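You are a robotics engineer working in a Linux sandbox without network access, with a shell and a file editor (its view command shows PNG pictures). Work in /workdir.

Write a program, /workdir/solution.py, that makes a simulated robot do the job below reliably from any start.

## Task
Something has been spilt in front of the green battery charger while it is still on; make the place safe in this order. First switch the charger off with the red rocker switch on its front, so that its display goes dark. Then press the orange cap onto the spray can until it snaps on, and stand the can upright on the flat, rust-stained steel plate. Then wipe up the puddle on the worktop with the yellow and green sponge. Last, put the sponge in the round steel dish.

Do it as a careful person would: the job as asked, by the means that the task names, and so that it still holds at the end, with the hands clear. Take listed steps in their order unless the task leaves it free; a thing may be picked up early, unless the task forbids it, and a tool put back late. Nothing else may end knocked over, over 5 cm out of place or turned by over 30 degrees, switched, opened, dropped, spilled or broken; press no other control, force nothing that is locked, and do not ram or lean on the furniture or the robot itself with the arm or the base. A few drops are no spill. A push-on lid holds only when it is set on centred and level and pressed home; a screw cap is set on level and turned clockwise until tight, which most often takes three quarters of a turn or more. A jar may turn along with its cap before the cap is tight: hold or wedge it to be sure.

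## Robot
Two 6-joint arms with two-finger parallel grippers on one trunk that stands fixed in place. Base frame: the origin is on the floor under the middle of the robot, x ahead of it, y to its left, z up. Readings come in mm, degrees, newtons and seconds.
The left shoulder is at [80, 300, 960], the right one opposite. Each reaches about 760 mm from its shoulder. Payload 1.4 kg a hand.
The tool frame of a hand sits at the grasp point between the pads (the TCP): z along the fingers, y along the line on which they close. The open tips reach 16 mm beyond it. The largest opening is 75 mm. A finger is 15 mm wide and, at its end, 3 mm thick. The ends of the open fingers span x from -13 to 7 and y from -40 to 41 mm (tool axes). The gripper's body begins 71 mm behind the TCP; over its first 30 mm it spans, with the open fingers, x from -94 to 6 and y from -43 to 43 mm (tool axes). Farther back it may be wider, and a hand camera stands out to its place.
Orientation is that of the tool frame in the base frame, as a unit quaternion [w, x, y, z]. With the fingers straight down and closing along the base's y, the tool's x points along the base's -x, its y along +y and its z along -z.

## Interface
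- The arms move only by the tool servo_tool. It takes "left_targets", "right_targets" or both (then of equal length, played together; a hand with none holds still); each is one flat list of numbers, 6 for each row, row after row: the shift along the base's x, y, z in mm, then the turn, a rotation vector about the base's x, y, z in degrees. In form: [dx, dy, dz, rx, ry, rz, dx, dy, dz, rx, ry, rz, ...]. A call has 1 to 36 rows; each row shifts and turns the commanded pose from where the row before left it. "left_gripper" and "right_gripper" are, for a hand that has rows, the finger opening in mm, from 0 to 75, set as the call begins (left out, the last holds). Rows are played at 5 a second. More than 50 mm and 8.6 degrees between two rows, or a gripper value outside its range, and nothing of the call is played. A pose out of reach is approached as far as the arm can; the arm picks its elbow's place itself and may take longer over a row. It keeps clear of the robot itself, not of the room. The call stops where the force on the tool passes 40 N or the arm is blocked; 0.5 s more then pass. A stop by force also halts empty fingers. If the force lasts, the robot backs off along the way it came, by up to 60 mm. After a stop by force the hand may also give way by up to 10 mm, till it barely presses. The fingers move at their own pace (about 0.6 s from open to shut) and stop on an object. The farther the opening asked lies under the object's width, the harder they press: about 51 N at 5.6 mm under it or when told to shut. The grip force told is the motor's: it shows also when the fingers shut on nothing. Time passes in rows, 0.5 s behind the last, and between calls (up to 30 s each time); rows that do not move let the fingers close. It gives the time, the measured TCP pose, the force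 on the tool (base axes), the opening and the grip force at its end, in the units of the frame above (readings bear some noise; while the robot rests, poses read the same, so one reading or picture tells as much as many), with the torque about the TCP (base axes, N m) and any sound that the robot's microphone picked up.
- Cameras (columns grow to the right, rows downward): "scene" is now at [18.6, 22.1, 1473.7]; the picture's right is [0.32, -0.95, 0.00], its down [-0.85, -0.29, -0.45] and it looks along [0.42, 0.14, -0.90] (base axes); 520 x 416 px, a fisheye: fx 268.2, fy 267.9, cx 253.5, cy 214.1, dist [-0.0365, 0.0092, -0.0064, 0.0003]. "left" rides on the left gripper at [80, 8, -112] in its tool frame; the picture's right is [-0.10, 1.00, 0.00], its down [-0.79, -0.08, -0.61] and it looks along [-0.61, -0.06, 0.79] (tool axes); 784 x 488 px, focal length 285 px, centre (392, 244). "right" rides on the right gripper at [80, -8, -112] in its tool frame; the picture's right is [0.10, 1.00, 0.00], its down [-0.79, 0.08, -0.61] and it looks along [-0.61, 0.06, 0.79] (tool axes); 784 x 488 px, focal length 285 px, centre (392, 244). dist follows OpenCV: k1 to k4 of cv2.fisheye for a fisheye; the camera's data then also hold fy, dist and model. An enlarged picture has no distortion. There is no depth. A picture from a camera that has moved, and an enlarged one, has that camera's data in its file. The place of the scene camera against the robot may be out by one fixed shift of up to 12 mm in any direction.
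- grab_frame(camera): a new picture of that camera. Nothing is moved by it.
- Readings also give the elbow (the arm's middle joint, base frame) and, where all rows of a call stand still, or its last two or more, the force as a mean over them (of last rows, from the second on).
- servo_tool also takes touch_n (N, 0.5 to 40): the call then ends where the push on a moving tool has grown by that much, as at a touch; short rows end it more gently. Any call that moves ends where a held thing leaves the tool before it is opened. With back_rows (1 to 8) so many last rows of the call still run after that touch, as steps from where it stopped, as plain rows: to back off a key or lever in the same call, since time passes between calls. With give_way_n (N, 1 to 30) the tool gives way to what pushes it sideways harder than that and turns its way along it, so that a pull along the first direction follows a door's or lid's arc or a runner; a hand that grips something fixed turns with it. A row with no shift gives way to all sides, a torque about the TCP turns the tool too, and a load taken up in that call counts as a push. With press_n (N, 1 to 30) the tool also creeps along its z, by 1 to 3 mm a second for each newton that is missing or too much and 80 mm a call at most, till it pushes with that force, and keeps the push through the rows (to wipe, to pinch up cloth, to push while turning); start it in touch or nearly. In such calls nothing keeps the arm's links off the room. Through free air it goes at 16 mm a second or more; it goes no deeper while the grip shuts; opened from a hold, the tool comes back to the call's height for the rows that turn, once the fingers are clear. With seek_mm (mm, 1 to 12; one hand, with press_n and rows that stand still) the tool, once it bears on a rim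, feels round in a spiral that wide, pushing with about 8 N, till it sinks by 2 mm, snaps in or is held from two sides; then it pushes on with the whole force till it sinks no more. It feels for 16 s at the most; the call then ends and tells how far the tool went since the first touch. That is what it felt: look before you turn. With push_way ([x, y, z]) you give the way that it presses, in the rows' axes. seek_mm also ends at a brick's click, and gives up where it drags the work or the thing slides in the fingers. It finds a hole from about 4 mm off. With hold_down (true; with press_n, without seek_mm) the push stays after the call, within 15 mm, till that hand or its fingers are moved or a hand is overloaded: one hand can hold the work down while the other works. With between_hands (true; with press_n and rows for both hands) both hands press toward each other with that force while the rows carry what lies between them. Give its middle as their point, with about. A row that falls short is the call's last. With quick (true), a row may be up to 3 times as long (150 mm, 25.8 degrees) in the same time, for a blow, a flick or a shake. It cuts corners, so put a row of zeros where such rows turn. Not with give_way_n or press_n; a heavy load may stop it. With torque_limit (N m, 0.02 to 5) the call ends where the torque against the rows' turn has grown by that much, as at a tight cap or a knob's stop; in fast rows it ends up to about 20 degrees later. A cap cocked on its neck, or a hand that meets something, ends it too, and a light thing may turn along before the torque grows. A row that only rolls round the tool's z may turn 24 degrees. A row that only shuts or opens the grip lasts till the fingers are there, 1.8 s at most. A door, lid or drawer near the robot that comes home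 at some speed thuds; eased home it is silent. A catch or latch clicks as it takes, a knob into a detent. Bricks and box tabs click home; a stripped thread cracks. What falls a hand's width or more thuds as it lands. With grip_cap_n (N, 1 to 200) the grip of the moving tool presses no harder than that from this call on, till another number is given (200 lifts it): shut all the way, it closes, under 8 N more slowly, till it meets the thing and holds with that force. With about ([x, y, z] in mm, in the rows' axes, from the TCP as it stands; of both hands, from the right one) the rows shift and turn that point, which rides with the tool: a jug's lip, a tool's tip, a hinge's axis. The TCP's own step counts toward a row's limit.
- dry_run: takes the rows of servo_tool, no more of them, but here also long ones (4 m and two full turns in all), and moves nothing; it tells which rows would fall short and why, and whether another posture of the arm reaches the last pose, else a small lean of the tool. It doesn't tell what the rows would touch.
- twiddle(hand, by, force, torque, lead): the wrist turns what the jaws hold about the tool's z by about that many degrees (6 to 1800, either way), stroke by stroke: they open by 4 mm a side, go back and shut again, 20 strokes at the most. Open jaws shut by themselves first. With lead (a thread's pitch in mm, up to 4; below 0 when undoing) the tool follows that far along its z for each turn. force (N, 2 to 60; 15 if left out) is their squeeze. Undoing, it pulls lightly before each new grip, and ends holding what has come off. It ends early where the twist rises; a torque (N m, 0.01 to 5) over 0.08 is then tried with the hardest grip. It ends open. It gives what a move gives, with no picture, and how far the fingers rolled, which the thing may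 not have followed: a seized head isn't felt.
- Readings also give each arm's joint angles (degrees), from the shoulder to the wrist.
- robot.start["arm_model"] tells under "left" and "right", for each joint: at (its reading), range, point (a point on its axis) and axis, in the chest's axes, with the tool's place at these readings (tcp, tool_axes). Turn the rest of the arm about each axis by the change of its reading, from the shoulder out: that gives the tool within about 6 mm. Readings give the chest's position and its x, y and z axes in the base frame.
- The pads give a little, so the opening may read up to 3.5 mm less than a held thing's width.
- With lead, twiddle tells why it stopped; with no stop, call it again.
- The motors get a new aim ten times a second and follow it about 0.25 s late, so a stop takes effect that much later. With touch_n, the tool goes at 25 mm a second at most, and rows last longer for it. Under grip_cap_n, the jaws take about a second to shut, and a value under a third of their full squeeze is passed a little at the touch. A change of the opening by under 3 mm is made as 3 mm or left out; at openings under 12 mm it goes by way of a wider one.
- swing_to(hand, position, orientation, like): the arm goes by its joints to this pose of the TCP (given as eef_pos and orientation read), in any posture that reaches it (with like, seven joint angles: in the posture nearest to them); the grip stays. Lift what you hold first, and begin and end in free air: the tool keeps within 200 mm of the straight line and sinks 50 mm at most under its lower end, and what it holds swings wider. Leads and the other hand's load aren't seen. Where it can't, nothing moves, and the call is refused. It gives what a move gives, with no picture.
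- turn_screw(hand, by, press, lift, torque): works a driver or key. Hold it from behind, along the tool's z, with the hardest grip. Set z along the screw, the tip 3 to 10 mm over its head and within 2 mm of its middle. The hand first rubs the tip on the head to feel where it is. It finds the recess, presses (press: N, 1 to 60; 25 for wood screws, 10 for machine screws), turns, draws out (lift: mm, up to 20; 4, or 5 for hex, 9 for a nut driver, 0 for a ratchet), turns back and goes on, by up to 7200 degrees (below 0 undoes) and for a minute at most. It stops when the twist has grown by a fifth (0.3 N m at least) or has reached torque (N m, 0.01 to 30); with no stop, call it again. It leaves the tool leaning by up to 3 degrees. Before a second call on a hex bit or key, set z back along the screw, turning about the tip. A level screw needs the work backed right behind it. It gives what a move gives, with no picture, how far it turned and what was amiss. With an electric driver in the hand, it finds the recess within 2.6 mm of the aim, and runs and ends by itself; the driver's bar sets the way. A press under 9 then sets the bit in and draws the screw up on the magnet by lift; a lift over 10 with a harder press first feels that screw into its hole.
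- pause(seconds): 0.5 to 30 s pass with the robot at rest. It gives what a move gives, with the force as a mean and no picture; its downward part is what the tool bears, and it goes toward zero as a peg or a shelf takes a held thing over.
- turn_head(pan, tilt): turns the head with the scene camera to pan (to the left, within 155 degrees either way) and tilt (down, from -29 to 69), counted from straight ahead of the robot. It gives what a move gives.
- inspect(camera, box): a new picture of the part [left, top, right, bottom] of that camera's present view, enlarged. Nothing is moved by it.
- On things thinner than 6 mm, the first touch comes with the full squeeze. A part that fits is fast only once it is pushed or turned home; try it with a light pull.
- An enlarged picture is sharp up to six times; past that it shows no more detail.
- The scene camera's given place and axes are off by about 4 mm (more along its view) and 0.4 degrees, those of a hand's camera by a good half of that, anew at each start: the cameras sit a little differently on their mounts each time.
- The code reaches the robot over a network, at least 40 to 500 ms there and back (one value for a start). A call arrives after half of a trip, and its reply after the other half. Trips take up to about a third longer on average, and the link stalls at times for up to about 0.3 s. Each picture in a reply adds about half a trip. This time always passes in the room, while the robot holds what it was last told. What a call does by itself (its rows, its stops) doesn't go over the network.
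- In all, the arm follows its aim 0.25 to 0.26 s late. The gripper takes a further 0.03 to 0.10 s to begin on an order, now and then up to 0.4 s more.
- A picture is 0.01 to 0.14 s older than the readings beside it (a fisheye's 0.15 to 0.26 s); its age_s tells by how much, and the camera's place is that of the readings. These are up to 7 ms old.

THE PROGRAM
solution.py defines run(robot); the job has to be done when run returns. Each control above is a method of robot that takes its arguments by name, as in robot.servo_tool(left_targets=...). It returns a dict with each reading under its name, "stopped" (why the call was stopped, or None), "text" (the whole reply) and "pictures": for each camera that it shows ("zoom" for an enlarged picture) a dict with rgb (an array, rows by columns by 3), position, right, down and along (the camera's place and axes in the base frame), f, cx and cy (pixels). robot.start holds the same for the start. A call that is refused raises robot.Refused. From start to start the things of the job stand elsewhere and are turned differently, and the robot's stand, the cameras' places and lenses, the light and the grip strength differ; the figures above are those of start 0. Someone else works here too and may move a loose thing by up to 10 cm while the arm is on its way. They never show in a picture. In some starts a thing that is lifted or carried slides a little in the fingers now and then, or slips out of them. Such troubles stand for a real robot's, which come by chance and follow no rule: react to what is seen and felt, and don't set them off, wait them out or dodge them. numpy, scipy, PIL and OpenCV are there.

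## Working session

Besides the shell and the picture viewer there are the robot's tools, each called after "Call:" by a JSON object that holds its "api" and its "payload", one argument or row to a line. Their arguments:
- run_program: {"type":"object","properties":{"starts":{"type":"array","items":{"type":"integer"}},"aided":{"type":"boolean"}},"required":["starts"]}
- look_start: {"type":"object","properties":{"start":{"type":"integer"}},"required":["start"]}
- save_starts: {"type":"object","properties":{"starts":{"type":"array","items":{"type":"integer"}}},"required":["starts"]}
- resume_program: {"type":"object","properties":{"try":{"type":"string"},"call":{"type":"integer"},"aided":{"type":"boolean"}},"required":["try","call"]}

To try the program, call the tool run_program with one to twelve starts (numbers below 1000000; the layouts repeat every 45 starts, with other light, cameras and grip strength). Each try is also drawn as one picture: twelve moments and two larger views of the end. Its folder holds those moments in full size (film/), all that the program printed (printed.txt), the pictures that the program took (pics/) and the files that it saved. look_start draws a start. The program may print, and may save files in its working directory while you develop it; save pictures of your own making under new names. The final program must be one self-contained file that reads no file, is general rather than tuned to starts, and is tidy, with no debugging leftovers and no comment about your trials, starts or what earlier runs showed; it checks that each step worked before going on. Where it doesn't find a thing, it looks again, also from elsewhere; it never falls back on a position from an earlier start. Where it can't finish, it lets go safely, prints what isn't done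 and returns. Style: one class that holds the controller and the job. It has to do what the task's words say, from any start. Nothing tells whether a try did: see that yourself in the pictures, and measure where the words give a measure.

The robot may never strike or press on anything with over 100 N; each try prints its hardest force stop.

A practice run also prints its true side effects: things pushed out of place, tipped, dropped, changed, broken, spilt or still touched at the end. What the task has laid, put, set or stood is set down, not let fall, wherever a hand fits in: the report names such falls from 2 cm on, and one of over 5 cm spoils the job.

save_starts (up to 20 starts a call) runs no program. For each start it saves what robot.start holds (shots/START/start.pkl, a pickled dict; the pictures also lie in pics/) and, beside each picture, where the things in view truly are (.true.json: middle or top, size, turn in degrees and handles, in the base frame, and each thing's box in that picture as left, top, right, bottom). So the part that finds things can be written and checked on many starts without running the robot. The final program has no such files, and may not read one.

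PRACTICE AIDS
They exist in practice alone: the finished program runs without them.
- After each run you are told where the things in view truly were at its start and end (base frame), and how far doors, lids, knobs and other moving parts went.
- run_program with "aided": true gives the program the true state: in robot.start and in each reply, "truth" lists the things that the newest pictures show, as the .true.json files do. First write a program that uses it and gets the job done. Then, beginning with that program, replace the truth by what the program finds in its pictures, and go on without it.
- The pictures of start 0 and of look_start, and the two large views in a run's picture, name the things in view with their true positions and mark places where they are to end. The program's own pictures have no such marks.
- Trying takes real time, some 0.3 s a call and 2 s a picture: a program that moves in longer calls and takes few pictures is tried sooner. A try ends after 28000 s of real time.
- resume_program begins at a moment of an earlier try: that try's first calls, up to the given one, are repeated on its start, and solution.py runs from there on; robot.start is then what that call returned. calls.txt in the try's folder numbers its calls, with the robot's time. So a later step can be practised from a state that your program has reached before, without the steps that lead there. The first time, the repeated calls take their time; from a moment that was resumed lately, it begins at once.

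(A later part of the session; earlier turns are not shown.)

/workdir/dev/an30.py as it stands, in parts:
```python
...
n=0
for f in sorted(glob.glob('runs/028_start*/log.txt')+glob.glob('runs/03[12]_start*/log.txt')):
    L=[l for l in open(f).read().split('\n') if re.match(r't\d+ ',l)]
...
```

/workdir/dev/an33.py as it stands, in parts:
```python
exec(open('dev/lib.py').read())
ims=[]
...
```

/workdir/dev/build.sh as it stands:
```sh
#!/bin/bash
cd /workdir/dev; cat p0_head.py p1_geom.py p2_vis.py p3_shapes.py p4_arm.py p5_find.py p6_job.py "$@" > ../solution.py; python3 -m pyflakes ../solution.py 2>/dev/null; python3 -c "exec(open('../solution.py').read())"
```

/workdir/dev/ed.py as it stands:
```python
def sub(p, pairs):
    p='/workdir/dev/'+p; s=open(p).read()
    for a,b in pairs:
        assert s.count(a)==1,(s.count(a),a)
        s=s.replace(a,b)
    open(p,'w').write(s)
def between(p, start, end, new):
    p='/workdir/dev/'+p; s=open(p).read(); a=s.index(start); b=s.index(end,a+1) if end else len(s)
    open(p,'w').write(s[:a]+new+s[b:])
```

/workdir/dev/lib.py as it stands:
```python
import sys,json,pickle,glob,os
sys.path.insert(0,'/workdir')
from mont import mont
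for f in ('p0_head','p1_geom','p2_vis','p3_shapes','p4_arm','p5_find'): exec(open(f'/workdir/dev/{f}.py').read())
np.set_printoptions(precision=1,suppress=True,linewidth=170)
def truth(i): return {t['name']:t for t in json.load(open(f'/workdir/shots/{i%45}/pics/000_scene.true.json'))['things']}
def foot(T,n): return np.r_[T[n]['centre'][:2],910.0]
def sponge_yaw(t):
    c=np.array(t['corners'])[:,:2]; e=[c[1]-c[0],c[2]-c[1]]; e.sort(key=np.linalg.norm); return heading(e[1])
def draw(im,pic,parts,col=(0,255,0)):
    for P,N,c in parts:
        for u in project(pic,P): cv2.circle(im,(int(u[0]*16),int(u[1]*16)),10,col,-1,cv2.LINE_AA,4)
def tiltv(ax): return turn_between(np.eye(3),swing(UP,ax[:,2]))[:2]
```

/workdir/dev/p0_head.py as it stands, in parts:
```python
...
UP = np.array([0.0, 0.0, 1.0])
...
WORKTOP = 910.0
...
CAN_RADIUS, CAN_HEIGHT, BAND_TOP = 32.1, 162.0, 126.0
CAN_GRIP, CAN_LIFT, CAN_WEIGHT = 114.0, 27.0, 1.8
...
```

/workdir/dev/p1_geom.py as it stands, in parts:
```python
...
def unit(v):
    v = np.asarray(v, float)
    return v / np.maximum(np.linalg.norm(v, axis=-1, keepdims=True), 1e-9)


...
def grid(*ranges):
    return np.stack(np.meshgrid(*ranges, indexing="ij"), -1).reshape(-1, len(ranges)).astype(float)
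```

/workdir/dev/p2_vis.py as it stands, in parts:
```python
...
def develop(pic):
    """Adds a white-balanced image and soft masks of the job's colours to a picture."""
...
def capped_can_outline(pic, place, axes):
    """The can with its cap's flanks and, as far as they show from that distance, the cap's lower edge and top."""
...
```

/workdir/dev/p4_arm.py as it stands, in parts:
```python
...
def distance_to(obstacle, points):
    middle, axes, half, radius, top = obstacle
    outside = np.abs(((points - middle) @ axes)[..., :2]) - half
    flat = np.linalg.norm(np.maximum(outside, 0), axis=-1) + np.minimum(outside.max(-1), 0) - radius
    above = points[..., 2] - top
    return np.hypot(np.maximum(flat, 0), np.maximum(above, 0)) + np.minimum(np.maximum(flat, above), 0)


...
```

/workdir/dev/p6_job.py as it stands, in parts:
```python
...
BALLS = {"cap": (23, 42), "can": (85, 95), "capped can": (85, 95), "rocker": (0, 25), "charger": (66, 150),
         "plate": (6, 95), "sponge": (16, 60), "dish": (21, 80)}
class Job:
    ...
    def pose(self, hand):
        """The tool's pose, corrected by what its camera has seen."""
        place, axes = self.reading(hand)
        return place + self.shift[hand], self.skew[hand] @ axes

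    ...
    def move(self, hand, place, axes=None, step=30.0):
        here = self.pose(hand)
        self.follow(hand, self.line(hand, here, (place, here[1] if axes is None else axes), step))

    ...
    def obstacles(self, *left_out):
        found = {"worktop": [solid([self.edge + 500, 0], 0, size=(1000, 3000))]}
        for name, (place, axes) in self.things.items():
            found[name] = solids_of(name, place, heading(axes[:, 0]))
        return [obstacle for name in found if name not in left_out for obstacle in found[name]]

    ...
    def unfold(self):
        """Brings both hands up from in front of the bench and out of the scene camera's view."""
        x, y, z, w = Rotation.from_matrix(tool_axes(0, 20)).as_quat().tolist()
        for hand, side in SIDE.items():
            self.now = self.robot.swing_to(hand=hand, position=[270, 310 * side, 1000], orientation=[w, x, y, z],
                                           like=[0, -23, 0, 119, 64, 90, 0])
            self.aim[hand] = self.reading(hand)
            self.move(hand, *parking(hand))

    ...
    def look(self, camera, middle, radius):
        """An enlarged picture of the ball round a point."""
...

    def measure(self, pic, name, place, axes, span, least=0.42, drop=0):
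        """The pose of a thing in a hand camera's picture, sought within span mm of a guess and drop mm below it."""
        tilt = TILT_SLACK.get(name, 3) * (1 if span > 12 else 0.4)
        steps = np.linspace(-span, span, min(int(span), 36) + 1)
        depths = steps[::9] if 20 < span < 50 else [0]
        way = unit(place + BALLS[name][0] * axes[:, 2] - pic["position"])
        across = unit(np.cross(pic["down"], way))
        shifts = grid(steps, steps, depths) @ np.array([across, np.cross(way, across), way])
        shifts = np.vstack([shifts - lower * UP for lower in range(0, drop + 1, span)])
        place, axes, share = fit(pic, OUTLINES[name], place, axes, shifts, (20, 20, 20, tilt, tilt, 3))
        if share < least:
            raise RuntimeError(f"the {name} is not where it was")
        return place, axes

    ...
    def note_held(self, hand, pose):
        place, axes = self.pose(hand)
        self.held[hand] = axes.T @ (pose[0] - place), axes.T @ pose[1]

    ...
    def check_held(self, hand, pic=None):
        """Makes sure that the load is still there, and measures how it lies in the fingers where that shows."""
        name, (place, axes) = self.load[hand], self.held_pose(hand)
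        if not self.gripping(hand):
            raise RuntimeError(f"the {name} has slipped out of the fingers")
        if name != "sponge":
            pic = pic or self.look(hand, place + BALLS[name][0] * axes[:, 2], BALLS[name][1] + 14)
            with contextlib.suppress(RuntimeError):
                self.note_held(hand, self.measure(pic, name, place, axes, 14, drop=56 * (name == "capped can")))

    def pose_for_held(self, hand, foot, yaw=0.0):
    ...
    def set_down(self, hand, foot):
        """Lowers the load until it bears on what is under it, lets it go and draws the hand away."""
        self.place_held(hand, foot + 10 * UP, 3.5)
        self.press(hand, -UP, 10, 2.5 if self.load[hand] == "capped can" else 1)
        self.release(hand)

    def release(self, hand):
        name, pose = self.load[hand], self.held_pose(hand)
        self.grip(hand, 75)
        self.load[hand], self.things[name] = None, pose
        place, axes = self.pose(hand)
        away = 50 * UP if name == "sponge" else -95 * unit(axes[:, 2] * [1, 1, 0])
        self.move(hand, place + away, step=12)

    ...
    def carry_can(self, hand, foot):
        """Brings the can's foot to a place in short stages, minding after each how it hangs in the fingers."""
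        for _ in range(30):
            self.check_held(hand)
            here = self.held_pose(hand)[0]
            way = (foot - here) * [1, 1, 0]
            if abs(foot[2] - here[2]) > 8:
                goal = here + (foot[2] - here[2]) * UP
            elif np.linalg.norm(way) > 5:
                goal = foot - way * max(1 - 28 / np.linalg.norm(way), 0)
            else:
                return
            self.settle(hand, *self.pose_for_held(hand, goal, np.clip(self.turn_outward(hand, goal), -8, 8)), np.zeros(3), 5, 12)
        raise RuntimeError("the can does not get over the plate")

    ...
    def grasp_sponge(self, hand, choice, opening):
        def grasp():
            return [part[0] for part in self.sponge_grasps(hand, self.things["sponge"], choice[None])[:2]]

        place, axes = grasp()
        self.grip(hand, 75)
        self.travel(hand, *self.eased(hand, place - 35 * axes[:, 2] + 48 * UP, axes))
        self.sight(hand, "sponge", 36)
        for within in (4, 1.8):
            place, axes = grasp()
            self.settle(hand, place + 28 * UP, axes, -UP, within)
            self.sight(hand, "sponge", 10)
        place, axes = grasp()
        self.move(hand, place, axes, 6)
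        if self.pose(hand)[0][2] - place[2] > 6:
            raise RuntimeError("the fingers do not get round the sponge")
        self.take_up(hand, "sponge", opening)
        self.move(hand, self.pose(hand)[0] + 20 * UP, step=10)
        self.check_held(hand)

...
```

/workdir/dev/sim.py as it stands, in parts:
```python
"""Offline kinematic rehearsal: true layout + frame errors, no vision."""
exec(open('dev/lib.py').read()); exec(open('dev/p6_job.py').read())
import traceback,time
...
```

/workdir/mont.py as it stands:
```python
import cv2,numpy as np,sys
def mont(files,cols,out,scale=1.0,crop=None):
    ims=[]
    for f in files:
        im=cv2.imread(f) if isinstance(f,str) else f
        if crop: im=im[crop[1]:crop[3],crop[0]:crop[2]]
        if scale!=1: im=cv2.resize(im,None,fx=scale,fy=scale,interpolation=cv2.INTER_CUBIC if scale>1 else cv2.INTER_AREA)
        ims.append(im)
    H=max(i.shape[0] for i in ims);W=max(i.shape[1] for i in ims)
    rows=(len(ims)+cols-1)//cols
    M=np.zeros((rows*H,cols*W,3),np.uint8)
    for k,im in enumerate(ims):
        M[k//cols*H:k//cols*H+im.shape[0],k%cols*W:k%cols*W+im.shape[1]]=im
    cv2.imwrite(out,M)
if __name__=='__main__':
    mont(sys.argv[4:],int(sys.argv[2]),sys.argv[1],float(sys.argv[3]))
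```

View /workdir/v/m1.png

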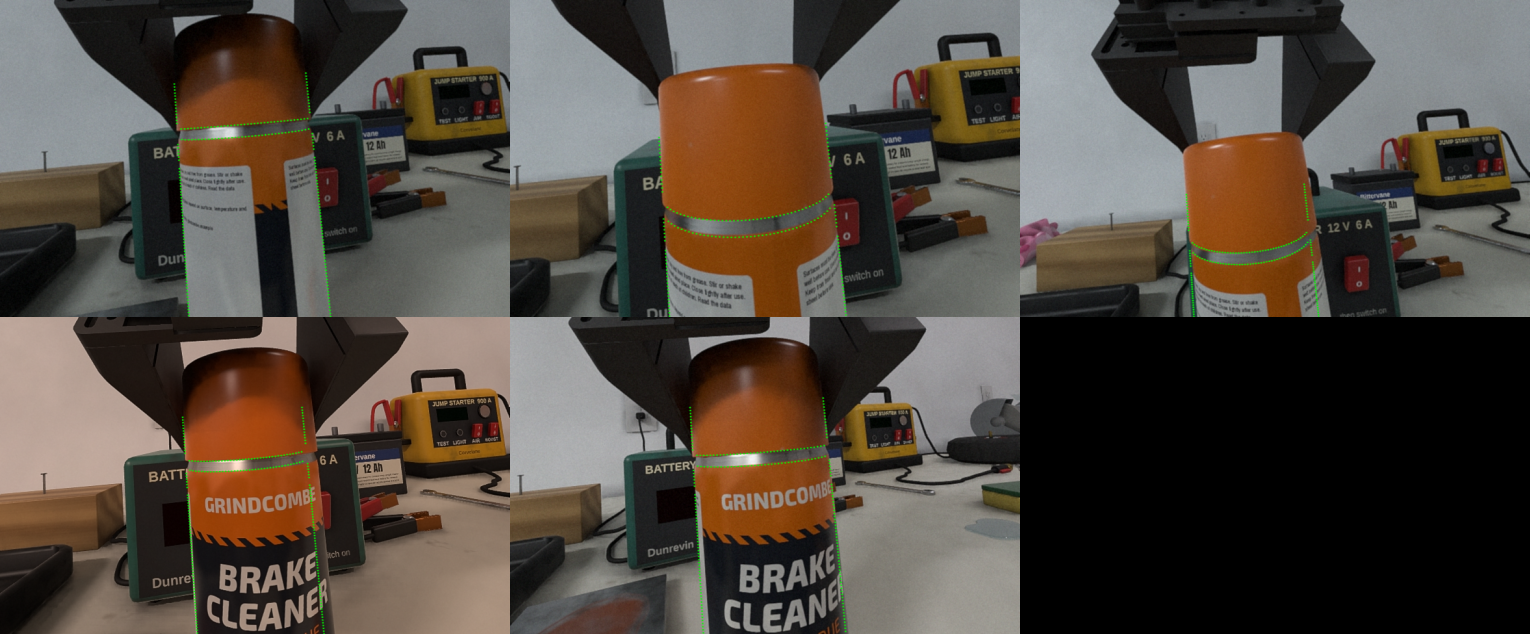

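```bash
cd /workdir; python3 - <<'EOF'
exec(open('dev/ed.py').read())
sub('p6_job.py',[
('''    def measure(self, pic, name, place, axes, span, least=0.42, drop=0):
        """The pose of a thing in a hand camera's picture, sought within span mm of a guess and drop mm below it."""''',
'''    def measure(self, pic, name, place, axes, span, least=0.42, slides=(0, 0, 0)):
        """The pose of a thing in a hand camera's picture, sought within span mm of a guess or of where it may have slid."""'''),
('''        shifts = np.vstack([shifts - lower * UP for lower in range(0, drop + 1, span)])
''','''        shifts = (shifts[:, None] + slides).reshape(-1, 3)
'''),
('''        if name != "sponge":
            pic = pic or self.look(hand, place + BALLS[name][0] * axes[:, 2], BALLS[name][1] + 14)
            with contextlib.suppress(RuntimeError):
                self.note_held(hand, self.measure(pic, name, place, axes, 14, drop=56 * (name == "capped can")))
''','''        if name == "sponge":
            return
        pic = pic or self.look(hand, place + BALLS[name][0] * axes[:, 2], BALLS[name][1] + 14)
        with contextlib.suppress(RuntimeError):
            if name == "cap":
                self.note_held(hand, self.measure(pic, name, place, axes, 14))
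            else:
                inward = unit((pic["position"] - place) * [1, 1, 0])
                slides = grid(np.arange(-63, 8, 7), np.arange(-5, 26, 5)) @ np.array([UP, inward])
                seen = self.measure(pic, name, place, axes, 4, slides=slides)
                if abs(seen[0][2] - place[2]) > 4:
                    self.note_held(hand, seen)
'''),
('away = 50 * UP if name == "sponge"','away = 36 * UP if name == "sponge"'),
('''            way = (foot - here) * [1, 1, 0]
            if abs(foot[2] - here[2]) > 8:''','''            way = (foot - here) * [1, 1, 0]
            beside = min(distance_to(obstacle, here * [1, 1, 0] + WORKTOP * UP) for obstacle in self.obstacles("worktop"))
            if self.pose(hand)[0][2] - here[2] > CAN_GRIP + 40 and beside > CAN_RADIUS + 8:
                self.set_down(hand, here * [1, 1, 0] + WORKTOP * UP)
                raise RuntimeError("the can has slid too far in the fingers")
            if abs(foot[2] - here[2]) > 8:'''),
('''        self.move(hand, place, axes, 6)
        if self.pose(hand)[0][2] - place[2] > 6:''','''        self.move(hand, place, axes, 6)
        high = self.pose(hand)[0][2] - place[2]
        if high > 3:
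            self.move(hand, place - min(high, 7) * UP, axes, 6)
        if self.pose(hand)[0][2] - place[2] > 6:'''),
])
EOF
cat > dev/an32.py <<'EOF'
exec(open('dev/lib.py').read()); exec(open('dev/p6_job.py').read())
import re
class J(Job):
    def __init__(s): pass
ims=[]
for d in sorted(glob.glob('runs/0[23][0-9]_start*')):
    if not os.path.exists(d+'/log.txt'): continue
    L=open(d+'/log.txt').read().split('\n'); out=[]; off=np.zeros(3); 
    for l in L:
        if l.startswith('STEP') or 'take_up' in l: off=np.zeros(3)
        m=re.match(r'(fit\d+_cappedcan) \S*carry_can d \[([^\]]*)\]',l)
        if not m: continue
        pic,name,place,axes,a,k=pickle.load(open(f'{d}/{m[1]}.pkl','rb')); pic=develop(pic)
        p0=place+off
        back=unit((pic['position']-p0)*[1,1,0])
        try: p,ax=J().measure(pic,name,p0,axes,4,slides=grid(np.arange(-63, 8, 7), np.arange(-5, 26, 5)) @ np.array([UP, back]))
        except RuntimeError: p,ax=p0,axes; out.append('X')
        dd=p+126*ax[:,2]-p0-126*axes[:,2]
        if abs(dd[2])>4:
            im=pic['rgb'][...,::-1].copy(); draw(im,pic,capped_can_outline(pic,p,ax)); ims.append(im[::-1,::-1])
        off=off+dd*(abs(dd[2])>4)-np.array([float(x) for x in m[2].split()])
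        out.append(f'{dd[0]:.0f},{dd[1]:.0f},{dd[2]:.0f}' if abs(dd[2])>4 else f'{dd[2]:.0f}')
    if out: print(d[5:].replace('start',''),*out,'|',off.round(0))
mont(ims,3,'v/m1.png',0.65)
EOF
python3 dev/an32.py
```

```text
032_24 1 0 1 1 1 2 1 | [0. 0. 0.]
032_26 1 1 1 1 1 1 | [0. 0. 0.]
032_29 1 1 2 1 1 1 2 | [0. 0. 0.]
032_31 1 1 1 1 0 0 0 | [0. 0. 0.]
032_33 3 3 2 2 2 2 | [0. 0. 0.]
032_34 1 1 0 1 1 1 | [0. 0. 0.]
032_35 2 3 2 3 3 3 | [0. 0. 0.]
032_40 2 0 1 2 1 2 | [0. 0. 0.]
032_43 1 0 0 0 1 0 | [0. 0. 0.]
032_51 2 1 0 1 -3 -3 -3 | [0. 0. 0.]
032_63 1 2 1 -0 1 0 1 | [0. 0. 0.]
033_31 1 1 1 1 1 1 1 1 | [0. 0. 0.]
033_35 1 0 1 1 1 1 2 1 | [0. 0. 0.]
033_36 -13,3,-19 -9,1,-35 -2 -2 -2 -2 -2 -2 -2 | [0. 0. 0.]
033_37 -12,-1,-26 -0 -1 -1 -1 -1 -1 | [0. 0. 0.]
033_38 0 1 0 0 0 1 1 | [0. 0. 0.]
033_42 1 1 1 1 1 1 1 | [0. 0. 0.]
033_44 0 1 1 1 2 1 1 | [0. 0. 0.]
033_45 1 2 1 0 0 0 0 | [0. 0. 0.]
033_46 0 0 1 0 0 1 0 | [0. 0. 0.]
033_47 2 1 2 0 2 2 2 1 | [0. 0. 0.]
033_53 1 2 2 1 1 1 1 | [0. 0. 0.]
033_56 -14,4,-24 0 0 0 0 -0 0 0 | [0. 0. 0.]
```

```bash
cd /workdir; sed -i 's/if abs(seen\[0\]\[2\] - place\[2\]) > 4:/if abs(seen[0][2] - place[2]) > 5:/' dev/p6_job.py; cat > dev/an34.py <<'EOF'
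exec(open('dev/lib.py').read()); exec(open('dev/p6_job.py').read())
import re
class J(Job):
    def __init__(s): pass
_fit=fit
def fit(*a):
    global last
    last=_fit(*a); return last
for d in sorted(glob.glob('runs/03[23]_start*')):
    out=[]
    for l in open(d+'/log.txt'):
        m=re.match(r'(fit\d+_cappedcan) take_can/sight d \[([^\]]*)\].*share ([\d.]+)',l)
        if not m: continue
        pic,name,place,axes,a,k=pickle.load(open(f'{d}/{m[1]}.pkl','rb')); pic=develop(pic)
        p,ax=J().measure(pic,name,place,axes,*a)
        out.append(f"old [{m[2]}] {m[3]} new {p+126*ax[:,2]-place-126*axes[:,2]} {last[2]:.2f}")
    print(d[5:],out[-1:] )
EOF
python3 dev/an34.py; dev/build.sh dbg.py
```

```text
032_start24 ['old [-1.9 -0.6 -0.] 0.78 new [-2.3 -0.7 -0.1] 0.81']
032_start26 ['old [-1.6 2.8 0.4] 0.79 new [-3.4  2.9  0.2] 0.84']
032_start29 ['old [-4.7 1.1 -0.8] 0.77 new [-3.5  0.6 -0.7] 0.80']
032_start31 ['old [0. 0.6 0.9] 0.78 new [-2.3  1.4  0.7] 0.83']
032_start33 ['old [-0.5 3.5 2.1] 0.67 new [-4.6  4.7  1.6] 0.79']
032_start34 ['old [-2.1 2.6 -0.2] 0.81 new [-2.5  2.6 -0.2] 0.85']
032_start35 ['old [-3.7 2.5 -0.1] 0.74 new [-3.6  2.4 -0.1] 0.79']
032_start40 ['old [-3.7 1.7 -0.5] 0.74 new [-3.5  1.7 -0.5] 0.81']
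032_start43 ['old [-0.5 3.5 -0.1] 0.78 new [-2.4  3.6 -0.3] 0.83']
032_start51 ['old [-0.7 2. -0.4] 0.76 new [-1.9  2.4 -0.5] 0.80']
032_start56 []
032_start63 ['old [-3.6 2.5 0.7] 0.78 new [-3.1  2.2  0.8] 0.81']
033_start31 ['old [-0.2 0.8 0.3] 0.82 new [-2.3  1.4  0.1] 0.84']
033_start35 ['old [-3.9 3. -0.5] 0.73 new [-3.5  3.1 -0.4] 0.80']
033_start36 ['old [-4.9 3. 0.5] 0.78 new [-4.1  2.9  0.6] 0.83']
033_start37 ['old [-4.2 2.6 0.] 0.64 new [-4.   2.5  0. ] 0.73']
033_start38 ['old [-2. 4.3 0.] 0.69 new [-2.2  4.3  0. ] 0.75']
033_start42 ['old [-2.8 2. -0.7] 0.80 new [-2.8  1.9 -0.7] 0.86']
033_start44 ['old [-0.2 0.3 0.3] 0.90 new [-2.4  0.7  0.1] 0.90']
033_start45 ['old [-2.6 3.1 0.2] 0.73 new [-2.7  3.1  0.2] 0.80']
033_start46 ['old [3.3 -2.6 0.4] 0.81 new [-2.6 -0.7 -0.2] 0.83']
033_start47 ['old [-3. 3.9 -0.2] 0.69 new [-3.   3.8 -0.2] 0.74']
033_start53 ['old [-3.4 4.4 -0.1] 0.64 new [-3.1  4.3 -0.1] 0.72']
033_start56 ['old [-0.9 -1. 0.1] 0.80 new [-2.7 -0.4 -0.1] 0.82']
```

Call:
{"api": "run_program", "payload": {
  "starts": [100,101,102,103,104,105,106,107,108,109,110,111]
}}

```text
start 100: the program ran to its end; ended at 248 s after 168 calls; force stops 0; side effects: none; picture: runs/034_start100/film.png
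truly, at the start (base frame, mm): charger switch middle [619.0, 180.0, 979.0], turned to 12.0 degrees (shut -12.0, open 12.0); brake cleaner can middle [457.0, 236.0, 991.0], turned 26.0 degrees; steel plate middle [520.0, 365.0, 916.0], turned 0.0 degrees; sponge middle [540.0, -207.0, 926.0]; steel parts dish middle [547.0, -361.0, 931.0], turned 8.0 degrees; lid middle [500.0, 140.0, 933.0], turned -90.0 degrees; eighth drawer middle [610.0, -505.0, 757.0], slid to 0.0 (shut 0.0, open 420.0); battery charger middle [700.0, 240.0, 997.0], turned -90.0 degrees; seventh drawer middle [610.0, 49.0, 757.0], slid to 0.0 (shut 0.0, open 420.0); socket case lid middle [571.0, 634.0, 920.0], turned to -0.0 degrees (shut 180.0, open 0.0); red charger lead middle [717.0, 187.0, 921.0]; sixth drawer middle [610.0, 580.0, 757.0], slid to 0.0 (shut 0.0, open 420.0)
truly, at the end (base frame, mm): charger switch middle [619.0, 180.0, 977.0], turned to -12.0 degrees (shut -12.0, open 12.0); brake cleaner can middle [527.0, 365.0, 1003.0], turned 43.0 degrees; steel plate middle [520.0, 365.0, 916.0], turned 0.0 degrees; sponge middle [554.0, -365.0, 940.0]; steel parts dish middle [547.0, -361.0, 931.0], turned 8.0 degrees; lid middle [527.0, 365.0, 1075.0], turned -112.0 degrees; socket case lid middle [571.0, 634.0, 920.0], turned to -0.0 degrees (shut 180.0, open 0.0)
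truly, parts that move: charger switch turns from -12 (shut) to 12 (open) degrees: 12 at the start, -12 to 12 on the way, -12 at the end; eighth drawer slides from 0 (shut) to 420 (open) mm: 0 at the start, 0 to 0 on the way, 0 at the end; seventh drawer slides from 0 (shut) to 420 (open) mm: 0 at the start, 0 to 0 on the way, 0 at the end; socket case lid turns from 180 (shut) to 0 (open) degrees: -0 at the start, -0 to -0 on the way, -0 at the end; sixth drawer slides from 0 (shut) to 420 (open) mm: 0 at the start, 0 to 0 on the way, 0 at the end; nail slides from 0 (shut) to 32 (open) mm: 0 at the start, 0 to 0 on the way, 0 at the end; test button slides from 0 (shut) to 2 (open) mm: -0 at the start, -0 to -0 on the way, -0 at the end; light button slides from 0 (shut) to 2 (open) mm: -0 at the start, -0 to -0 on the way, -0 at the end
The job is done.

start 101: the program ran to its end; ended at 286 s after 183 calls; force stops 0; side effects: none; picture: runs/034_start101/film.png
truly, at the start (base frame, mm): charger switch middle [669.0, 130.0, 979.0], turned to 12.0 degrees (shut -12.0, open 12.0); brake cleaner can middle [502.0, 204.0, 991.0], turned -92.0 degrees; steel plate middle [570.0, 315.0, 916.0], turned 0.0 degrees; sponge middle [606.0, -261.0, 926.0]; steel parts dish middle [612.0, -424.0, 931.0], turned 7.0 degrees; lid middle [550.0, 90.0, 933.0], turned -90.0 degrees; socket case lid middle [621.0, 584.0, 920.0], turned to -0.0 degrees (shut 180.0, open 0.0); sixth drawer middle [660.0, 530.0, 757.0], slid to 0.0 (shut 0.0, open 420.0); battery charger middle [750.0, 190.0, 997.0], turned -90.0 degrees; eighth drawer middle [660.0, -555.0, 757.0], slid to 0.0 (shut 0.0, open 420.0); black charger lead middle [780.0, 186.0, 915.0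]; red charger lead middle [767.0, 137.0, 921.0]; seventh drawer middle [660.0, -1.0, 757.0], slid to 0.0 (shut 0.0, open 420.0); 13 mm wrench middle [816.0, -210.0, 914.0], turned 10.0 degrees; air chuck middle [775.0, -542.0, 919.0], turned -180.0 degrees; air hose middle [841.0, -375.0, 916.0]
truly, at the end (base frame, mm): charger switch middle [669.0, 130.0, 977.0], turned to -12.0 degrees (shut -12.0, open 12.0); brake cleaner can middle [577.0, 313.0, 1003.0], turned -75.0 degrees; steel plate middle [570.0, 315.0, 916.0], turned 0.0 degrees; sponge middle [617.0, -424.0, 940.0]; steel parts dish middle [612.0, -424.0, 931.0], turned 7.0 degrees; lid middle [577.0, 313.0, 1075.0], turned -89.0 degrees; socket case lid middle [621.0, 584.0, 920.0], turned to -0.0 degrees (shut 180.0, open 0.0)
truly, parts that move: charger switch turns from -12 (shut) to 12 (open) degrees: 12 at the start, -12 to 12 on the way, -12 at the end; socket case lid turns from 180 (shut) to 0 (open) degrees: -0 at the start, -0 to -0 on the way, -0 at the end; sixth drawer slides from 0 (shut) to 420 (open) mm: 0 at the start, 0 to 0 on the way, 0 at the end; eighth drawer slides from 0 (shut) to 420 (open) mm: 0 at the start, 0 to 0 on the way, 0 at the end; seventh drawer slides from 0 (shut) to 420 (open) mm: 0 at the start, 0 to 0 on the way, 0 at the end; nail slides from 0 (shut) to 32 (open) mm: 0 at the start, 0 to 0 on the way, 0 at the end; test button slides from 0 (shut) to 2 (open) mm: -0 at the start, -0 to -0 on the way, -0 at the end; light button slides from 0 (shut) to 2 (open) mm: -0 at the start, -0 to -0 on the way, -0 at the end
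The job is done.

start 102: the program ran to its end; ended at 246 s after 161 calls; force stops 0; side effects: none; picture: runs/034_start102/film.png
truly, at the start (base frame, mm): charger switch middle [669.0, 230.0, 979.0], turned to 12.0 degrees (shut -12.0, open 12.0); brake cleaner can middle [511.0, 286.0, 991.0], turned -48.0 degrees; steel plate middle [570.0, 415.0, 916.0], turned 0.0 degrees; sponge middle [506.0, -172.0, 926.0]; steel parts dish middle [665.0, -269.0, 931.0], turned -77.0 degrees; lid middle [550.0, 190.0, 933.0], turned -90.0 degrees; eighth drawer middle [660.0, -455.0, 757.0], slid to 0.0 (shut 0.0, open 420.0); air chuck middle [775.0, -442.0, 919.0], turned -180.0 degrees; seventh drawer middle [660.0, 99.0, 757.0], slid to 0.0 (shut 0.0, open 420.0); air hose middle [841.0, -275.0, 916.0]
truly, at the end (base frame, mm): charger switch middle [669.0, 230.0, 977.0], turned to -12.0 degrees (shut -12.0, open 12.0); brake cleaner can middle [580.0, 422.0, 1003.0], turned -35.0 degrees; steel plate middle [570.0, 415.0, 916.0], turned 0.0 degrees; sponge middle [665.0, -275.0, 940.0]; steel parts dish middle [665.0, -269.0, 931.0], turned -77.0 degrees; lid middle [580.0, 422.0, 1075.0], turned -110.0 degrees
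truly, parts that move: charger switch turns from -12 (shut) to 12 (open) degrees: 12 at the start, -12 to 12 on the way, -12 at the end; eighth drawer slides from 0 (shut) to 420 (open) mm: 0 at the start, 0 to 0 on the way, 0 at the end; seventh drawer slides from 0 (shut) to 420 (open) mm: 0 at the start, 0 to 0 on the way, 0 at the end; socket case lid turns from 180 (shut) to 0 (open) degrees: -0 at the start, -0 to -0 on the way, -0 at the end; nail slides from 0 (shut) to 32 (open) mm: 0 at the start, 0 to 0 on the way, 0 at the end; sixth drawer slides from 0 (shut) to 420 (open) mm: 0 at the start, 0 to 0 on the way, 0 at the end; test button slides from 0 (shut) to 2 (open) mm: -0 at the start, -0 to -0 on the way, -0 at the end; light button slides from 0 (shut) to 2 (open) mm: -0 at the start, -0 to -0 on the way, -0 at the end
The job is done.

start 103: the program ran to its end; ended at 223 s after 155 calls; force stops 0; side effects: none; picture: runs/034_start103/film.png
truly, at the start (base frame, mm): charger switch middle [669.0, 180.0, 979.0], turned to 12.0 degrees (shut -12.0, open 12.0); brake cleaner can middle [559.0, 248.0, 991.0], turned -25.0 degrees; steel plate middle [570.0, 365.0, 916.0], turned 0.0 degrees; sponge middle [493.0, -257.0, 926.0]; steel parts dish middle [655.0, -326.0, 931.0], turned 113.0 degrees; lid middle [550.0, 140.0, 933.0], turned -90.0 degrees; eighth drawer middle [660.0, -505.0, 757.0], slid to 0.0 (shut 0.0, open 420.0)
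truly, at the end (base frame, mm): charger switch middle [669.0, 180.0, 977.0], turned to -11.9 degrees (shut -12.0, open 12.0); brake cleaner can middle [578.0, 373.0, 1003.0], turned -11.0 degrees; steel plate middle [570.0, 365.0, 916.0], turned 0.0 degrees; sponge middle [660.0, -333.0, 940.0]; steel parts dish middle [655.0, -326.0, 931.0], turned 113.0 degrees; lid middle [578.0, 373.0, 1075.0], turned -82.0 degrees
truly, parts that move: charger switch turns from -12 (shut) to 12 (open) degrees: 12 at the start, -12 to 12 on the way, -11.9 at the end; eighth drawer slides from 0 (shut) to 420 (open) mm: 0 at the start, 0 to 0 on the way, 0 at the end; socket case lid turns from 180 (shut) to 0 (open) degrees: -0 at the start, -0 to -0 on the way, -0 at the end; seventh drawer slides from 0 (shut) to 420 (open) mm: 0 at the start, 0 to 0 on the way, 0 at the end; nail slides from 0 (shut) to 32 (open) mm: 0 at the start, 0 to 0 on the way, 0 at the end; sixth drawer slides from 0 (shut) to 420 (open) mm: 0 at the start, 0 to 0 on the way, 0 at the end; test button slides from 0 (shut) to 2 (open) mm: -0 at the start, -0 to -0 on the way, -0 at the end; light button slides from 0 (shut) to 2 (open) mm: -0 at the start, -0 to -0 on the way, -0 at the end
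The job is done.

start 104: the program ran to its end; ended at 268 s after 171 calls; force stops 0; side effects: none; picture: runs/034_start104/film.png
truly, at the start (base frame, mm): charger switch middle [669.0, 130.0, 979.0], turned to 12.0 degrees (shut -12.0, open 12.0); brake cleaner can middle [553.0, 181.0, 991.0], turned -4.0 degrees; steel plate middle [570.0, 315.0, 916.0], turned 0.0 degrees; sponge middle [528.0, -247.0, 926.0]; steel parts dish middle [634.0, -416.0, 931.0], turned -26.0 degrees; lid middle [550.0, 90.0, 933.0], turned -90.0 degrees; socket case lid middle [621.0, 584.0, 920.0], turned to -0.0 degrees (shut 180.0, open 0.0); sixth drawer middle [660.0, 530.0, 757.0], slid to 0.0 (shut 0.0, open 420.0); battery charger middle [750.0, 190.0, 997.0], turned -90.0 degrees; black charger lead middle [780.0, 186.0, 915.0]; red charger lead middle [767.0, 137.0, 921.0]; seventh drawer middle [660.0, -1.0, 757.0], slid to 0.0 (shut 0.0, open 420.0)
truly, at the end (base frame, mm): charger switch middle [669.0, 130.0, 977.0], turned to -12.0 degrees (shut -12.0, open 12.0); brake cleaner can middle [580.0, 316.0, 1003.0], turned 3.0 degrees; steel plate middle [570.0, 315.0, 916.0], turned 0.0 degrees; sponge middle [642.0, -419.0, 940.0]; steel parts dish middle [634.0, -416.0, 931.0], turned -26.0 degrees; lid middle [580.0, 316.0, 1075.0], turned -140.0 degrees; socket case lid middle [621.0, 584.0, 920.0], turned to -0.0 degrees (shut 180.0, open 0.0)
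truly, parts that move: charger switch turns from -12 (shut) to 12 (open) degrees: 12 at the start, -12 to 12 on the way, -12 at the end; socket case lid turns from 180 (shut) to 0 (open) degrees: -0 at the start, -0 to -0 on the way, -0 at the end; sixth drawer slides from 0 (shut) to 420 (open) mm: 0 at the start, 0 to 0 on the way, 0 at the end; seventh drawer slides from 0 (shut) to 420 (open) mm: 0 at the start, 0 to 0 on the way, 0 at the end; nail slides from 0 (shut) to 32 (open) mm: 0 at the start, 0 to 0 on the way, 0 at the end; eighth drawer slides from 0 (shut) to 420 (open) mm: 0 at the start, 0 to 0 on the way, 0 at the end; test button slides from 0 (shut) to 2 (open) mm: -0 at the start, -0 to -0 on the way, -0 at the end; light button slides from 0 (shut) to 2 (open) mm: -0 at the start, -0 to -0 on the way, -0 at the end
The job is done.

start 105: the program ran to its end; ended at 256 s after 165 calls; force stops 0; side effects: none; picture: runs/034_start105/film.png
truly, at the start (base frame, mm): charger switch middle [719.0, 180.0, 979.0], turned to 12.0 degrees (shut -12.0, open 12.0); brake cleaner can middle [619.0, 261.0, 991.0], turned 0.0 degrees; steel plate middle [591.0, 374.0, 916.0], turned 176.0 degrees; sponge middle [575.0, -263.0, 926.0]; steel parts dish middle [711.0, -317.0, 931.0], turned -91.0 degrees; lid middle [600.0, 140.0, 933.0], turned -90.0 degrees; eighth drawer middle [710.0, -505.0, 757.0], slid to 0.0 (shut 0.0, open 420.0); battery charger middle [800.0, 240.0, 997.0], turned -90.0 degrees; seventh drawer middle [710.0, 49.0, 757.0], slid to 0.0 (shut 0.0, open 420.0); red charger lead middle [817.0, 187.0, 921.0]; socket case lid middle [671.0, 634.0, 920.0], turned to -0.0 degrees (shut 180.0, open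 0.0); sixth drawer middle [710.0, 580.0, 757.0], slid to 0.0 (shut 0.0, open 420.0)
truly, at the end (base frame, mm): charger switch middle [719.0, 180.0, 977.0], turned to -12.0 degrees (shut -12.0, open 12.0); brake cleaner can middle [594.0, 371.0, 1003.0], turned 13.0 degrees; steel plate middle [591.0, 374.0, 916.0], turned 176.0 degrees; sponge middle [718.0, -323.0, 940.0]; steel parts dish middle [711.0, -317.0, 931.0], turned -91.0 degrees; lid middle [594.0, 371.0, 1075.0], turned -66.0 degrees
truly, parts that move: charger switch turns from -12 (shut) to 12 (open) degrees: 12 at the start, -12 to 12 on the way, -12 at the end; eighth drawer slides from 0 (shut) to 420 (open) mm: 0 at the start, 0 to 0 on the way, 0 at the end; seventh drawer slides from 0 (shut) to 420 (open) mm: 0 at the start, 0 to 0 on the way, 0 at the end; socket case lid turns from 180 (shut) to 0 (open) degrees: -0 at the start, -0 to -0 on the way, -0 at the end; sixth drawer slides from 0 (shut) to 420 (open) mm: 0 at the start, 0 to 0 on the way, 0 at the end; nail slides from 0 (shut) to 32 (open) mm: 0 at the start, 0 to 0 on the way, 0 at the end; test button slides from 0 (shut) to 2 (open) mm: -0 at the start, -0 to -0 on the way, -0 at the end; light button slides from 0 (shut) to 2 (open) mm: -0 at the start, -0 to -0 on the way, -0 at the end
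The job is done.

start 106: the program ran to its end; ended at 278 s after 163 calls; force stops 0; side effects: none; picture: runs/034_start106/film.png
truly, at the start (base frame, mm): charger switch middle [719.0, 130.0, 979.0], turned to 12.0 degrees (shut -12.0, open 12.0); brake cleaner can middle [563.0, 204.0, 991.0], turned 165.0 degrees; steel plate middle [620.0, 315.0, 916.0], turned 0.0 degrees; sponge middle [578.0, -299.0, 926.0]; steel parts dish middle [715.0, -356.0, 931.0], turned -91.0 degrees; lid middle [600.0, 90.0, 933.0], turned -90.0 degrees; socket case lid middle [671.0, 584.0, 920.0], turned to -0.0 degrees (shut 180.0, open 0.0); sixth drawer middle [710.0, 530.0, 757.0], slid to 0.0 (shut 0.0, open 420.0); eighth drawer middle [710.0, -555.0, 757.0], slid to 0.0 (shut 0.0, open 420.0); battery charger middle [800.0, 190.0, 997.0], turned -90.0 degrees; black charger lead middle [830.0, 186.0, 915.0]
truly, at the end (base frame, mm): charger switch middle [719.0, 130.0, 977.0], turned to -12.0 degrees (shut -12.0, open 12.0); brake cleaner can middle [625.0, 314.0, 1003.0], turned 177.0 degrees; steel plate middle [620.0, 315.0, 916.0], turned 0.0 degrees; sponge middle [723.0, -355.0, 940.0]; steel parts dish middle [715.0, -356.0, 931.0], turned -91.0 degrees; lid middle [625.0, 314.0, 1075.0], turned -100.0 degrees
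truly, parts that move: charger switch turns from -12 (shut) to 12 (open) degrees: 12 at the start, -12 to 12 on the way, -12 at the end; socket case lid turns from 180 (shut) to 0 (open) degrees: -0 at the start, -0 to -0 on the way, -0 at the end; sixth drawer slides from 0 (shut) to 420 (open) mm: 0 at the start, 0 to 0 on the way, 0 at the end; eighth drawer slides from 0 (shut) to 420 (open) mm: 0 at the start, 0 to 0 on the way, 0 at the end; seventh drawer slides from 0 (shut) to 420 (open) mm: 0 at the start, 0 to 0 on the way, 0 at the end; nail slides from 0 (shut) to 32 (open) mm: 0 at the start, 0 to 0 on the way, 0 at the end; test button slides from 0 (shut) to 2 (open) mm: -0 at the start, -0 to -0 on the way, -0 at the end; light button slides from 0 (shut) to 2 (open) mm: -0 at the start, -0 to -0 on the way, -0 at the end
The job is done.

start 107: the program ran to its end; ended at 272 s after 180 calls; force stops 0; side effects: none; picture: runs/034_start107/film.png
truly, at the start (base frame, mm): charger switch middle [669.0, 230.0, 979.0], turned to 12.0 degrees (shut -12.0, open 12.0); brake cleaner can middle [619.0, 291.0, 991.0], turned -113.0 degrees; steel plate middle [570.0, 415.0, 916.0], turned 0.0 degrees; sponge middle [533.0, -204.0, 926.0]; steel parts dish middle [667.0, -273.0, 931.0], turned -88.0 degrees; lid middle [550.0, 190.0, 933.0], turned -90.0 degrees; eighth drawer middle [660.0, -455.0, 757.0], slid to 0.0 (shut 0.0, open 420.0); seventh drawer middle [660.0, 99.0, 757.0], slid to 0.0 (shut 0.0, open 420.0); battery charger middle [750.0, 290.0, 997.0], turned -90.0 degrees; red charger lead middle [767.0, 237.0, 921.0]; black charger lead middle [780.0, 286.0, 915.0]; air chuck middle [775.0, -442.0, 919.0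], turned -180.0 degrees; black charger clamp middle [755.0, 83.0, 919.0], turned 180.0 degrees; red charger clamp middle [785.0, 102.0, 937.0], turned -167.0 degrees; sixth drawer middle [660.0, 630.0, 757.0], slid to 0.0 (shut 0.0, open 420.0); air hose middle [841.0, -275.0, 916.0]
truly, at the end (base frame, mm): charger switch middle [669.0, 230.0, 977.0], turned to -11.8 degrees (shut -12.0, open 12.0); brake cleaner can middle [560.0, 420.0, 1003.0], turned -99.0 degrees; steel plate middle [570.0, 415.0, 916.0], turned 0.0 degrees; sponge middle [675.0, -278.0, 940.0]; steel parts dish middle [667.0, -273.0, 931.0], turned -88.0 degrees; lid middle [560.0, 420.0, 1075.0], turned -63.0 degrees
truly, parts that move: charger switch turns from -12 (shut) to 12 (open) degrees: 12 at the start, -12 to 12 on the way, -11.8 at the end; eighth drawer slides from 0 (shut) to 420 (open) mm: 0 at the start, 0 to 0 on the way, 0 at the end; seventh drawer slides from 0 (shut) to 420 (open) mm: 0 at the start, 0 to 0 on the way, 0 at the end; sixth drawer slides from 0 (shut) to 420 (open) mm: 0 at the start, 0 to 0 on the way, 0 at the end; socket case lid turns from 180 (shut) to 0 (open) degrees: -0 at the start, -0 to -0 on the way, -0 at the end; nail slides from 0 (shut) to 32 (open) mm: 0 at the start, 0 to 0 on the way, 0 at the end; test button slides from 0 (shut) to 2 (open) mm: -0 at the start, -0 to -0 on the way, -0 at the end; light button slides from 0 (shut) to 2 (open) mm: -0 at the start, -0 to -0 on the way, -0 at the end
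The job is done.

start 108: the program ran to its end; ended at 310 s after 211 calls; force stops 0; side effects: none; picture: runs/034_start108/film.png
truly, at the start (base frame, mm): charger switch middle [619.0, 130.0, 979.0], turned to 12.0 degrees (shut -12.0, open 12.0); brake cleaner can middle [547.0, 173.0, 991.0], turned -172.0 degrees; steel plate middle [526.0, 317.0, 916.0], turned -179.0 degrees; sponge middle [584.0, -261.0, 926.0]; steel parts dish middle [572.0, -413.0, 931.0], turned -94.0 degrees; lid middle [500.0, 90.0, 933.0], turned -90.0 degrees; socket case lid middle [571.0, 584.0, 920.0], turned to -0.0 degrees (shut 180.0, open 0.0); sixth drawer middle [610.0, 530.0, 757.0], slid to 0.0 (shut 0.0, open 420.0); eighth drawer middle [610.0, -555.0, 757.0], slid to 0.0 (shut 0.0, open 420.0); battery charger middle [700.0, 190.0, 997.0], turned -90.0 degrees; black charger lead middle [730.0, 186.0, 915.0]; seventh drawer middle [610.0, -1.0, 757.0], slid to 0.0 (shut 0.0, open 420.0); red charger lead middle [717.0, 137.0, 921.0]
truly, at the end (base frame, mm): charger switch middle [619.0, 130.0, 977.0], turned to -12.0 degrees (shut -12.0, open 12.0); brake cleaner can middle [533.0, 324.0, 1003.0], turned -155.0 degrees; steel plate middle [526.0, 317.0, 916.0], turned -179.0 degrees; sponge middle [575.0, -411.0, 940.0]; steel parts dish middle [572.0, -413.0, 931.0], turned -94.0 degrees; lid middle [533.0, 324.0, 1075.0], turned -97.0 degrees; socket case lid middle [571.0, 584.0, 920.0], turned to -0.0 degrees (shut 180.0, open 0.0)
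truly, parts that move: charger switch turns from -12 (shut) to 12 (open) degrees: 12 at the start, -12 to 12 on the way, -12 at the end; socket case lid turns from 180 (shut) to 0 (open) degrees: -0 at the start, -0 to -0 on the way, -0 at the end; sixth drawer slides from 0 (shut) to 420 (open) mm: 0 at the start, 0 to 0 on the way, 0 at the end; eighth drawer slides from 0 (shut) to 420 (open) mm: 0 at the start, 0 to 0 on the way, 0 at the end; seventh drawer slides from 0 (shut) to 420 (open) mm: 0 at the start, 0 to 0 on the way, 0 at the end; nail slides from 0 (shut) to 32 (open) mm: 0 at the start, 0 to 0 on the way, 0 at the end; air switch turns from -12 (shut) to 12 (open) degrees: -12 at the start, -12 to -12 on the way, -12 at the end; test button slides from 0 (shut) to 2 (open) mm: -0 at the start, -0 to -0 on the way, -0 at the end
Trouble: the sponge has slipped out of the fingers.
The job is done.

start 109: the program ran to its end; ended at 236 s after 160 calls; force stops 0; side effects: none; picture: runs/034_start109/film.png
truly, at the start (base frame, mm): charger switch middle [669.0, 130.0, 979.0], turned to 12.0 degrees (shut -12.0, open 12.0); brake cleaner can middle [570.0, 184.0, 991.0], turned 86.0 degrees; steel plate middle [570.0, 315.0, 916.0], turned 0.0 degrees; sponge middle [534.0, -265.0, 926.0]; steel parts dish middle [621.0, -428.0, 931.0], turned 32.0 degrees; lid middle [550.0, 90.0, 933.0], turned -90.0 degrees; eighth drawer middle [660.0, -555.0, 757.0], slid to 0.0 (shut 0.0, open 420.0); seventh drawer middle [660.0, -1.0, 757.0], slid to 0.0 (shut 0.0, open 420.0); 13 mm wrench middle [816.0, -210.0, 914.0], turned 10.0 degrees
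truly, at the end (base frame, mm): charger switch middle [669.0, 130.0, 977.0], turned to -12.0 degrees (shut -12.0, open 12.0); brake cleaner can middle [576.0, 317.0, 1003.0], turned 95.0 degrees; steel plate middle [570.0, 315.0, 916.0], turned 0.0 degrees; sponge middle [627.0, -434.0, 940.0]; steel parts dish middle [621.0, -428.0, 931.0], turned 32.0 degrees; lid middle [576.0, 317.0, 1075.0], turned -90.0 degrees; socket case lid middle [621.0, 584.0, 920.0], turned to -0.0 degrees (shut 180.0, open 0.0)
truly, parts that move: charger switch turns from -12 (shut) to 12 (open) degrees: 12 at the start, -12 to 12 on the way, -12 at the end; eighth drawer slides from 0 (shut) to 420 (open) mm: 0 at the start, 0 to 0 on the way, 0 at the end; seventh drawer slides from 0 (shut) to 420 (open) mm: 0 at the start, 0 to 0 on the way, 0 at the end; socket case lid turns from 180 (shut) to 0 (open) degrees: -0 at the start, -0 to -0 on the way, -0 at the end; sixth drawer slides from 0 (shut) to 420 (open) mm: 0 at the start, 0 to 0 on the way, 0 at the end; nail slides from 0 (shut) to 32 (open) mm: 0 at the start, 0 to 0 on the way, 0 at the end; test button slides from 0 (shut) to 2 (open) mm: -0 at the start, -0 to -0 on the way, -0 at the end; light button slides from 0 (shut) to 2 (open) mm: -0 at the start, -0 to -0 on the way, -0 at the end
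The job is done.

start 110: the program ran to its end; ended at 289 s after 183 calls; force stops 0; side effects: dish was pushed out of place; picture: runs/034_start110/film.png
truly, at the start (base frame, mm): charger switch middle [669.0, 180.0, 979.0], turned to 12.0 degrees (shut -12.0, open 12.0); brake cleaner can middle [554.0, 231.0, 991.0], turned 57.0 degrees; steel plate middle [570.0, 365.0, 916.0], turned 0.0 degrees; sponge middle [518.0, -276.0, 926.0]; steel parts dish middle [660.0, -280.0, 931.0], turned -90.0 degrees; lid middle [550.0, 140.0, 933.0], turned -90.0 degrees; battery charger middle [750.0, 240.0, 997.0], turned -90.0 degrees; seventh drawer middle [660.0, 49.0, 757.0], slid to 0.0 (shut 0.0, open 420.0); red charger lead middle [767.0, 187.0, 921.0]; black charger lead middle [780.0, 236.0, 915.0]; socket case lid middle [621.0, 634.0, 920.0], turned to -0.0 degrees (shut 180.0, open 0.0); sixth drawer middle [660.0, 580.0, 757.0], slid to 0.0 (shut 0.0, open 420.0); eighth drawer middle [660.0, -505.0, 757.0], slid to 0.0 (shut 0.0, open 420.0); black charger clamp middle [755.0, 33.0, 919.0], turned 180.0 degrees
truly, at the end (base frame, mm): charger switch middle [669.0, 180.0, 977.0], turned to -12.0 degrees (shut -12.0, open 12.0); brake cleaner can middle [576.0, 367.0, 1003.0], turned 74.0 degrees; steel plate middle [570.0, 365.0, 916.0], turned 0.0 degrees; sponge middle [678.0, -200.0, 940.0]; steel parts dish middle [685.0, -204.0, 931.0], turned -61.0 degrees; lid middle [576.0, 367.0, 1075.0], turned -125.0 degrees; socket case lid middle [621.0, 634.0, 920.0], turned to -0.0 degrees (shut 180.0, open 0.0)
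truly, parts that move: charger switch turns from -12 (shut) to 12 (open) degrees: 12 at the start, -12 to 12 on the way, -12 at the end; seventh drawer slides from 0 (shut) to 420 (open) mm: 0 at the start, 0 to 0 on the way, 0 at the end; socket case lid turns from 180 (shut) to 0 (open) degrees: -0 at the start, -0 to -0 on the way, -0 at the end; sixth drawer slides from 0 (shut) to 420 (open) mm: 0 at the start, 0 to 0 on the way, 0 at the end; eighth drawer slides from 0 (shut) to 420 (open) mm: 0 at the start, 0 to 0 on the way, 0 at the end; nail slides from 0 (shut) to 32 (open) mm: 0 at the start, 0 to 0 on the way, 0 at the end; test button slides from 0 (shut) to 2 (open) mm: -0 at the start, -0 to -0 on the way, -0 at the end; light button slides from 0 (shut) to 2 (open) mm: -0 at the start, -0 to -0 on the way, -0 at the end
The job is done.

start 111: the program ran to its end; ended at 295 s after 162 calls; force stops 0; side effects: none; picture: runs/034_start111/film.png
truly, at the start (base frame, mm): charger switch middle [719.0, 180.0, 979.0], turned to 12.0 degrees (shut -12.0, open 12.0); brake cleaner can middle [626.0, 240.0, 991.0], turned 120.0 degrees; steel plate middle [620.0, 365.0, 916.0], turned 0.0 degrees; sponge middle [555.0, -202.0, 926.0]; steel parts dish middle [710.0, -340.0, 931.0], turned -94.0 degrees; lid middle [600.0, 140.0, 933.0], turned -90.0 degrees; eighth drawer middle [710.0, -505.0, 757.0], slid to 0.0 (shut 0.0, open 420.0); battery charger middle [800.0, 240.0, 997.0], turned -90.0 degrees; seventh drawer middle [710.0, 49.0, 757.0], slid to 0.0 (shut 0.0, open 420.0); socket case lid middle [671.0, 634.0, 920.0], turned to -0.0 degrees (shut 180.0, open 0.0); red charger lead middle [817.0, 187.0, 921.0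]; sixth drawer middle [710.0, 580.0, 757.0], slid to 0.0 (shut 0.0, open 420.0)
truly, at the end (base frame, mm): charger switch middle [719.0, 180.0, 977.0], turned to -12.0 degrees (shut -12.0, open 12.0); brake cleaner can middle [622.0, 364.0, 1003.0], turned 133.0 degrees; steel plate middle [620.0, 365.0, 916.0], turned 0.0 degrees; sponge middle [714.0, -342.0, 940.0]; steel parts dish middle [710.0, -340.0, 931.0], turned -94.0 degrees; lid middle [622.0, 364.0, 1075.0], turned -78.0 degrees
truly, parts that move: charger switch turns from -12 (shut) to 12 (open) degrees: 12 at the start, -12 to 12 on the way, -12 at the end; eighth drawer slides from 0 (shut) to 420 (open) mm: 0 at the start, 0 to 0 on the way, 0 at the end; seventh drawer slides from 0 (shut) to 420 (open) mm: 0 at the start, 0 to 0 on the way, 0 at the end; socket case lid turns from 180 (shut) to 0 (open) degrees: -0 at the start, -0 to -0 on the way, -0 at the end; sixth drawer slides from 0 (shut) to 420 (open) mm: 0 at the start, 0 to 0 on the way, 0 at the end; nail slides from 0 (shut) to 32 (open) mm: 0 at the start, 0 to 0 on the way, 0 at the end; test button slides from 0 (shut) to 2 (open) mm: -0 at the start, -0 to -0 on the way, -0 at the end; light button slides from 0 (shut) to 2 (open) mm: -0 at the start, -0 to -0 on the way, -0 at the end
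The job is done.
```

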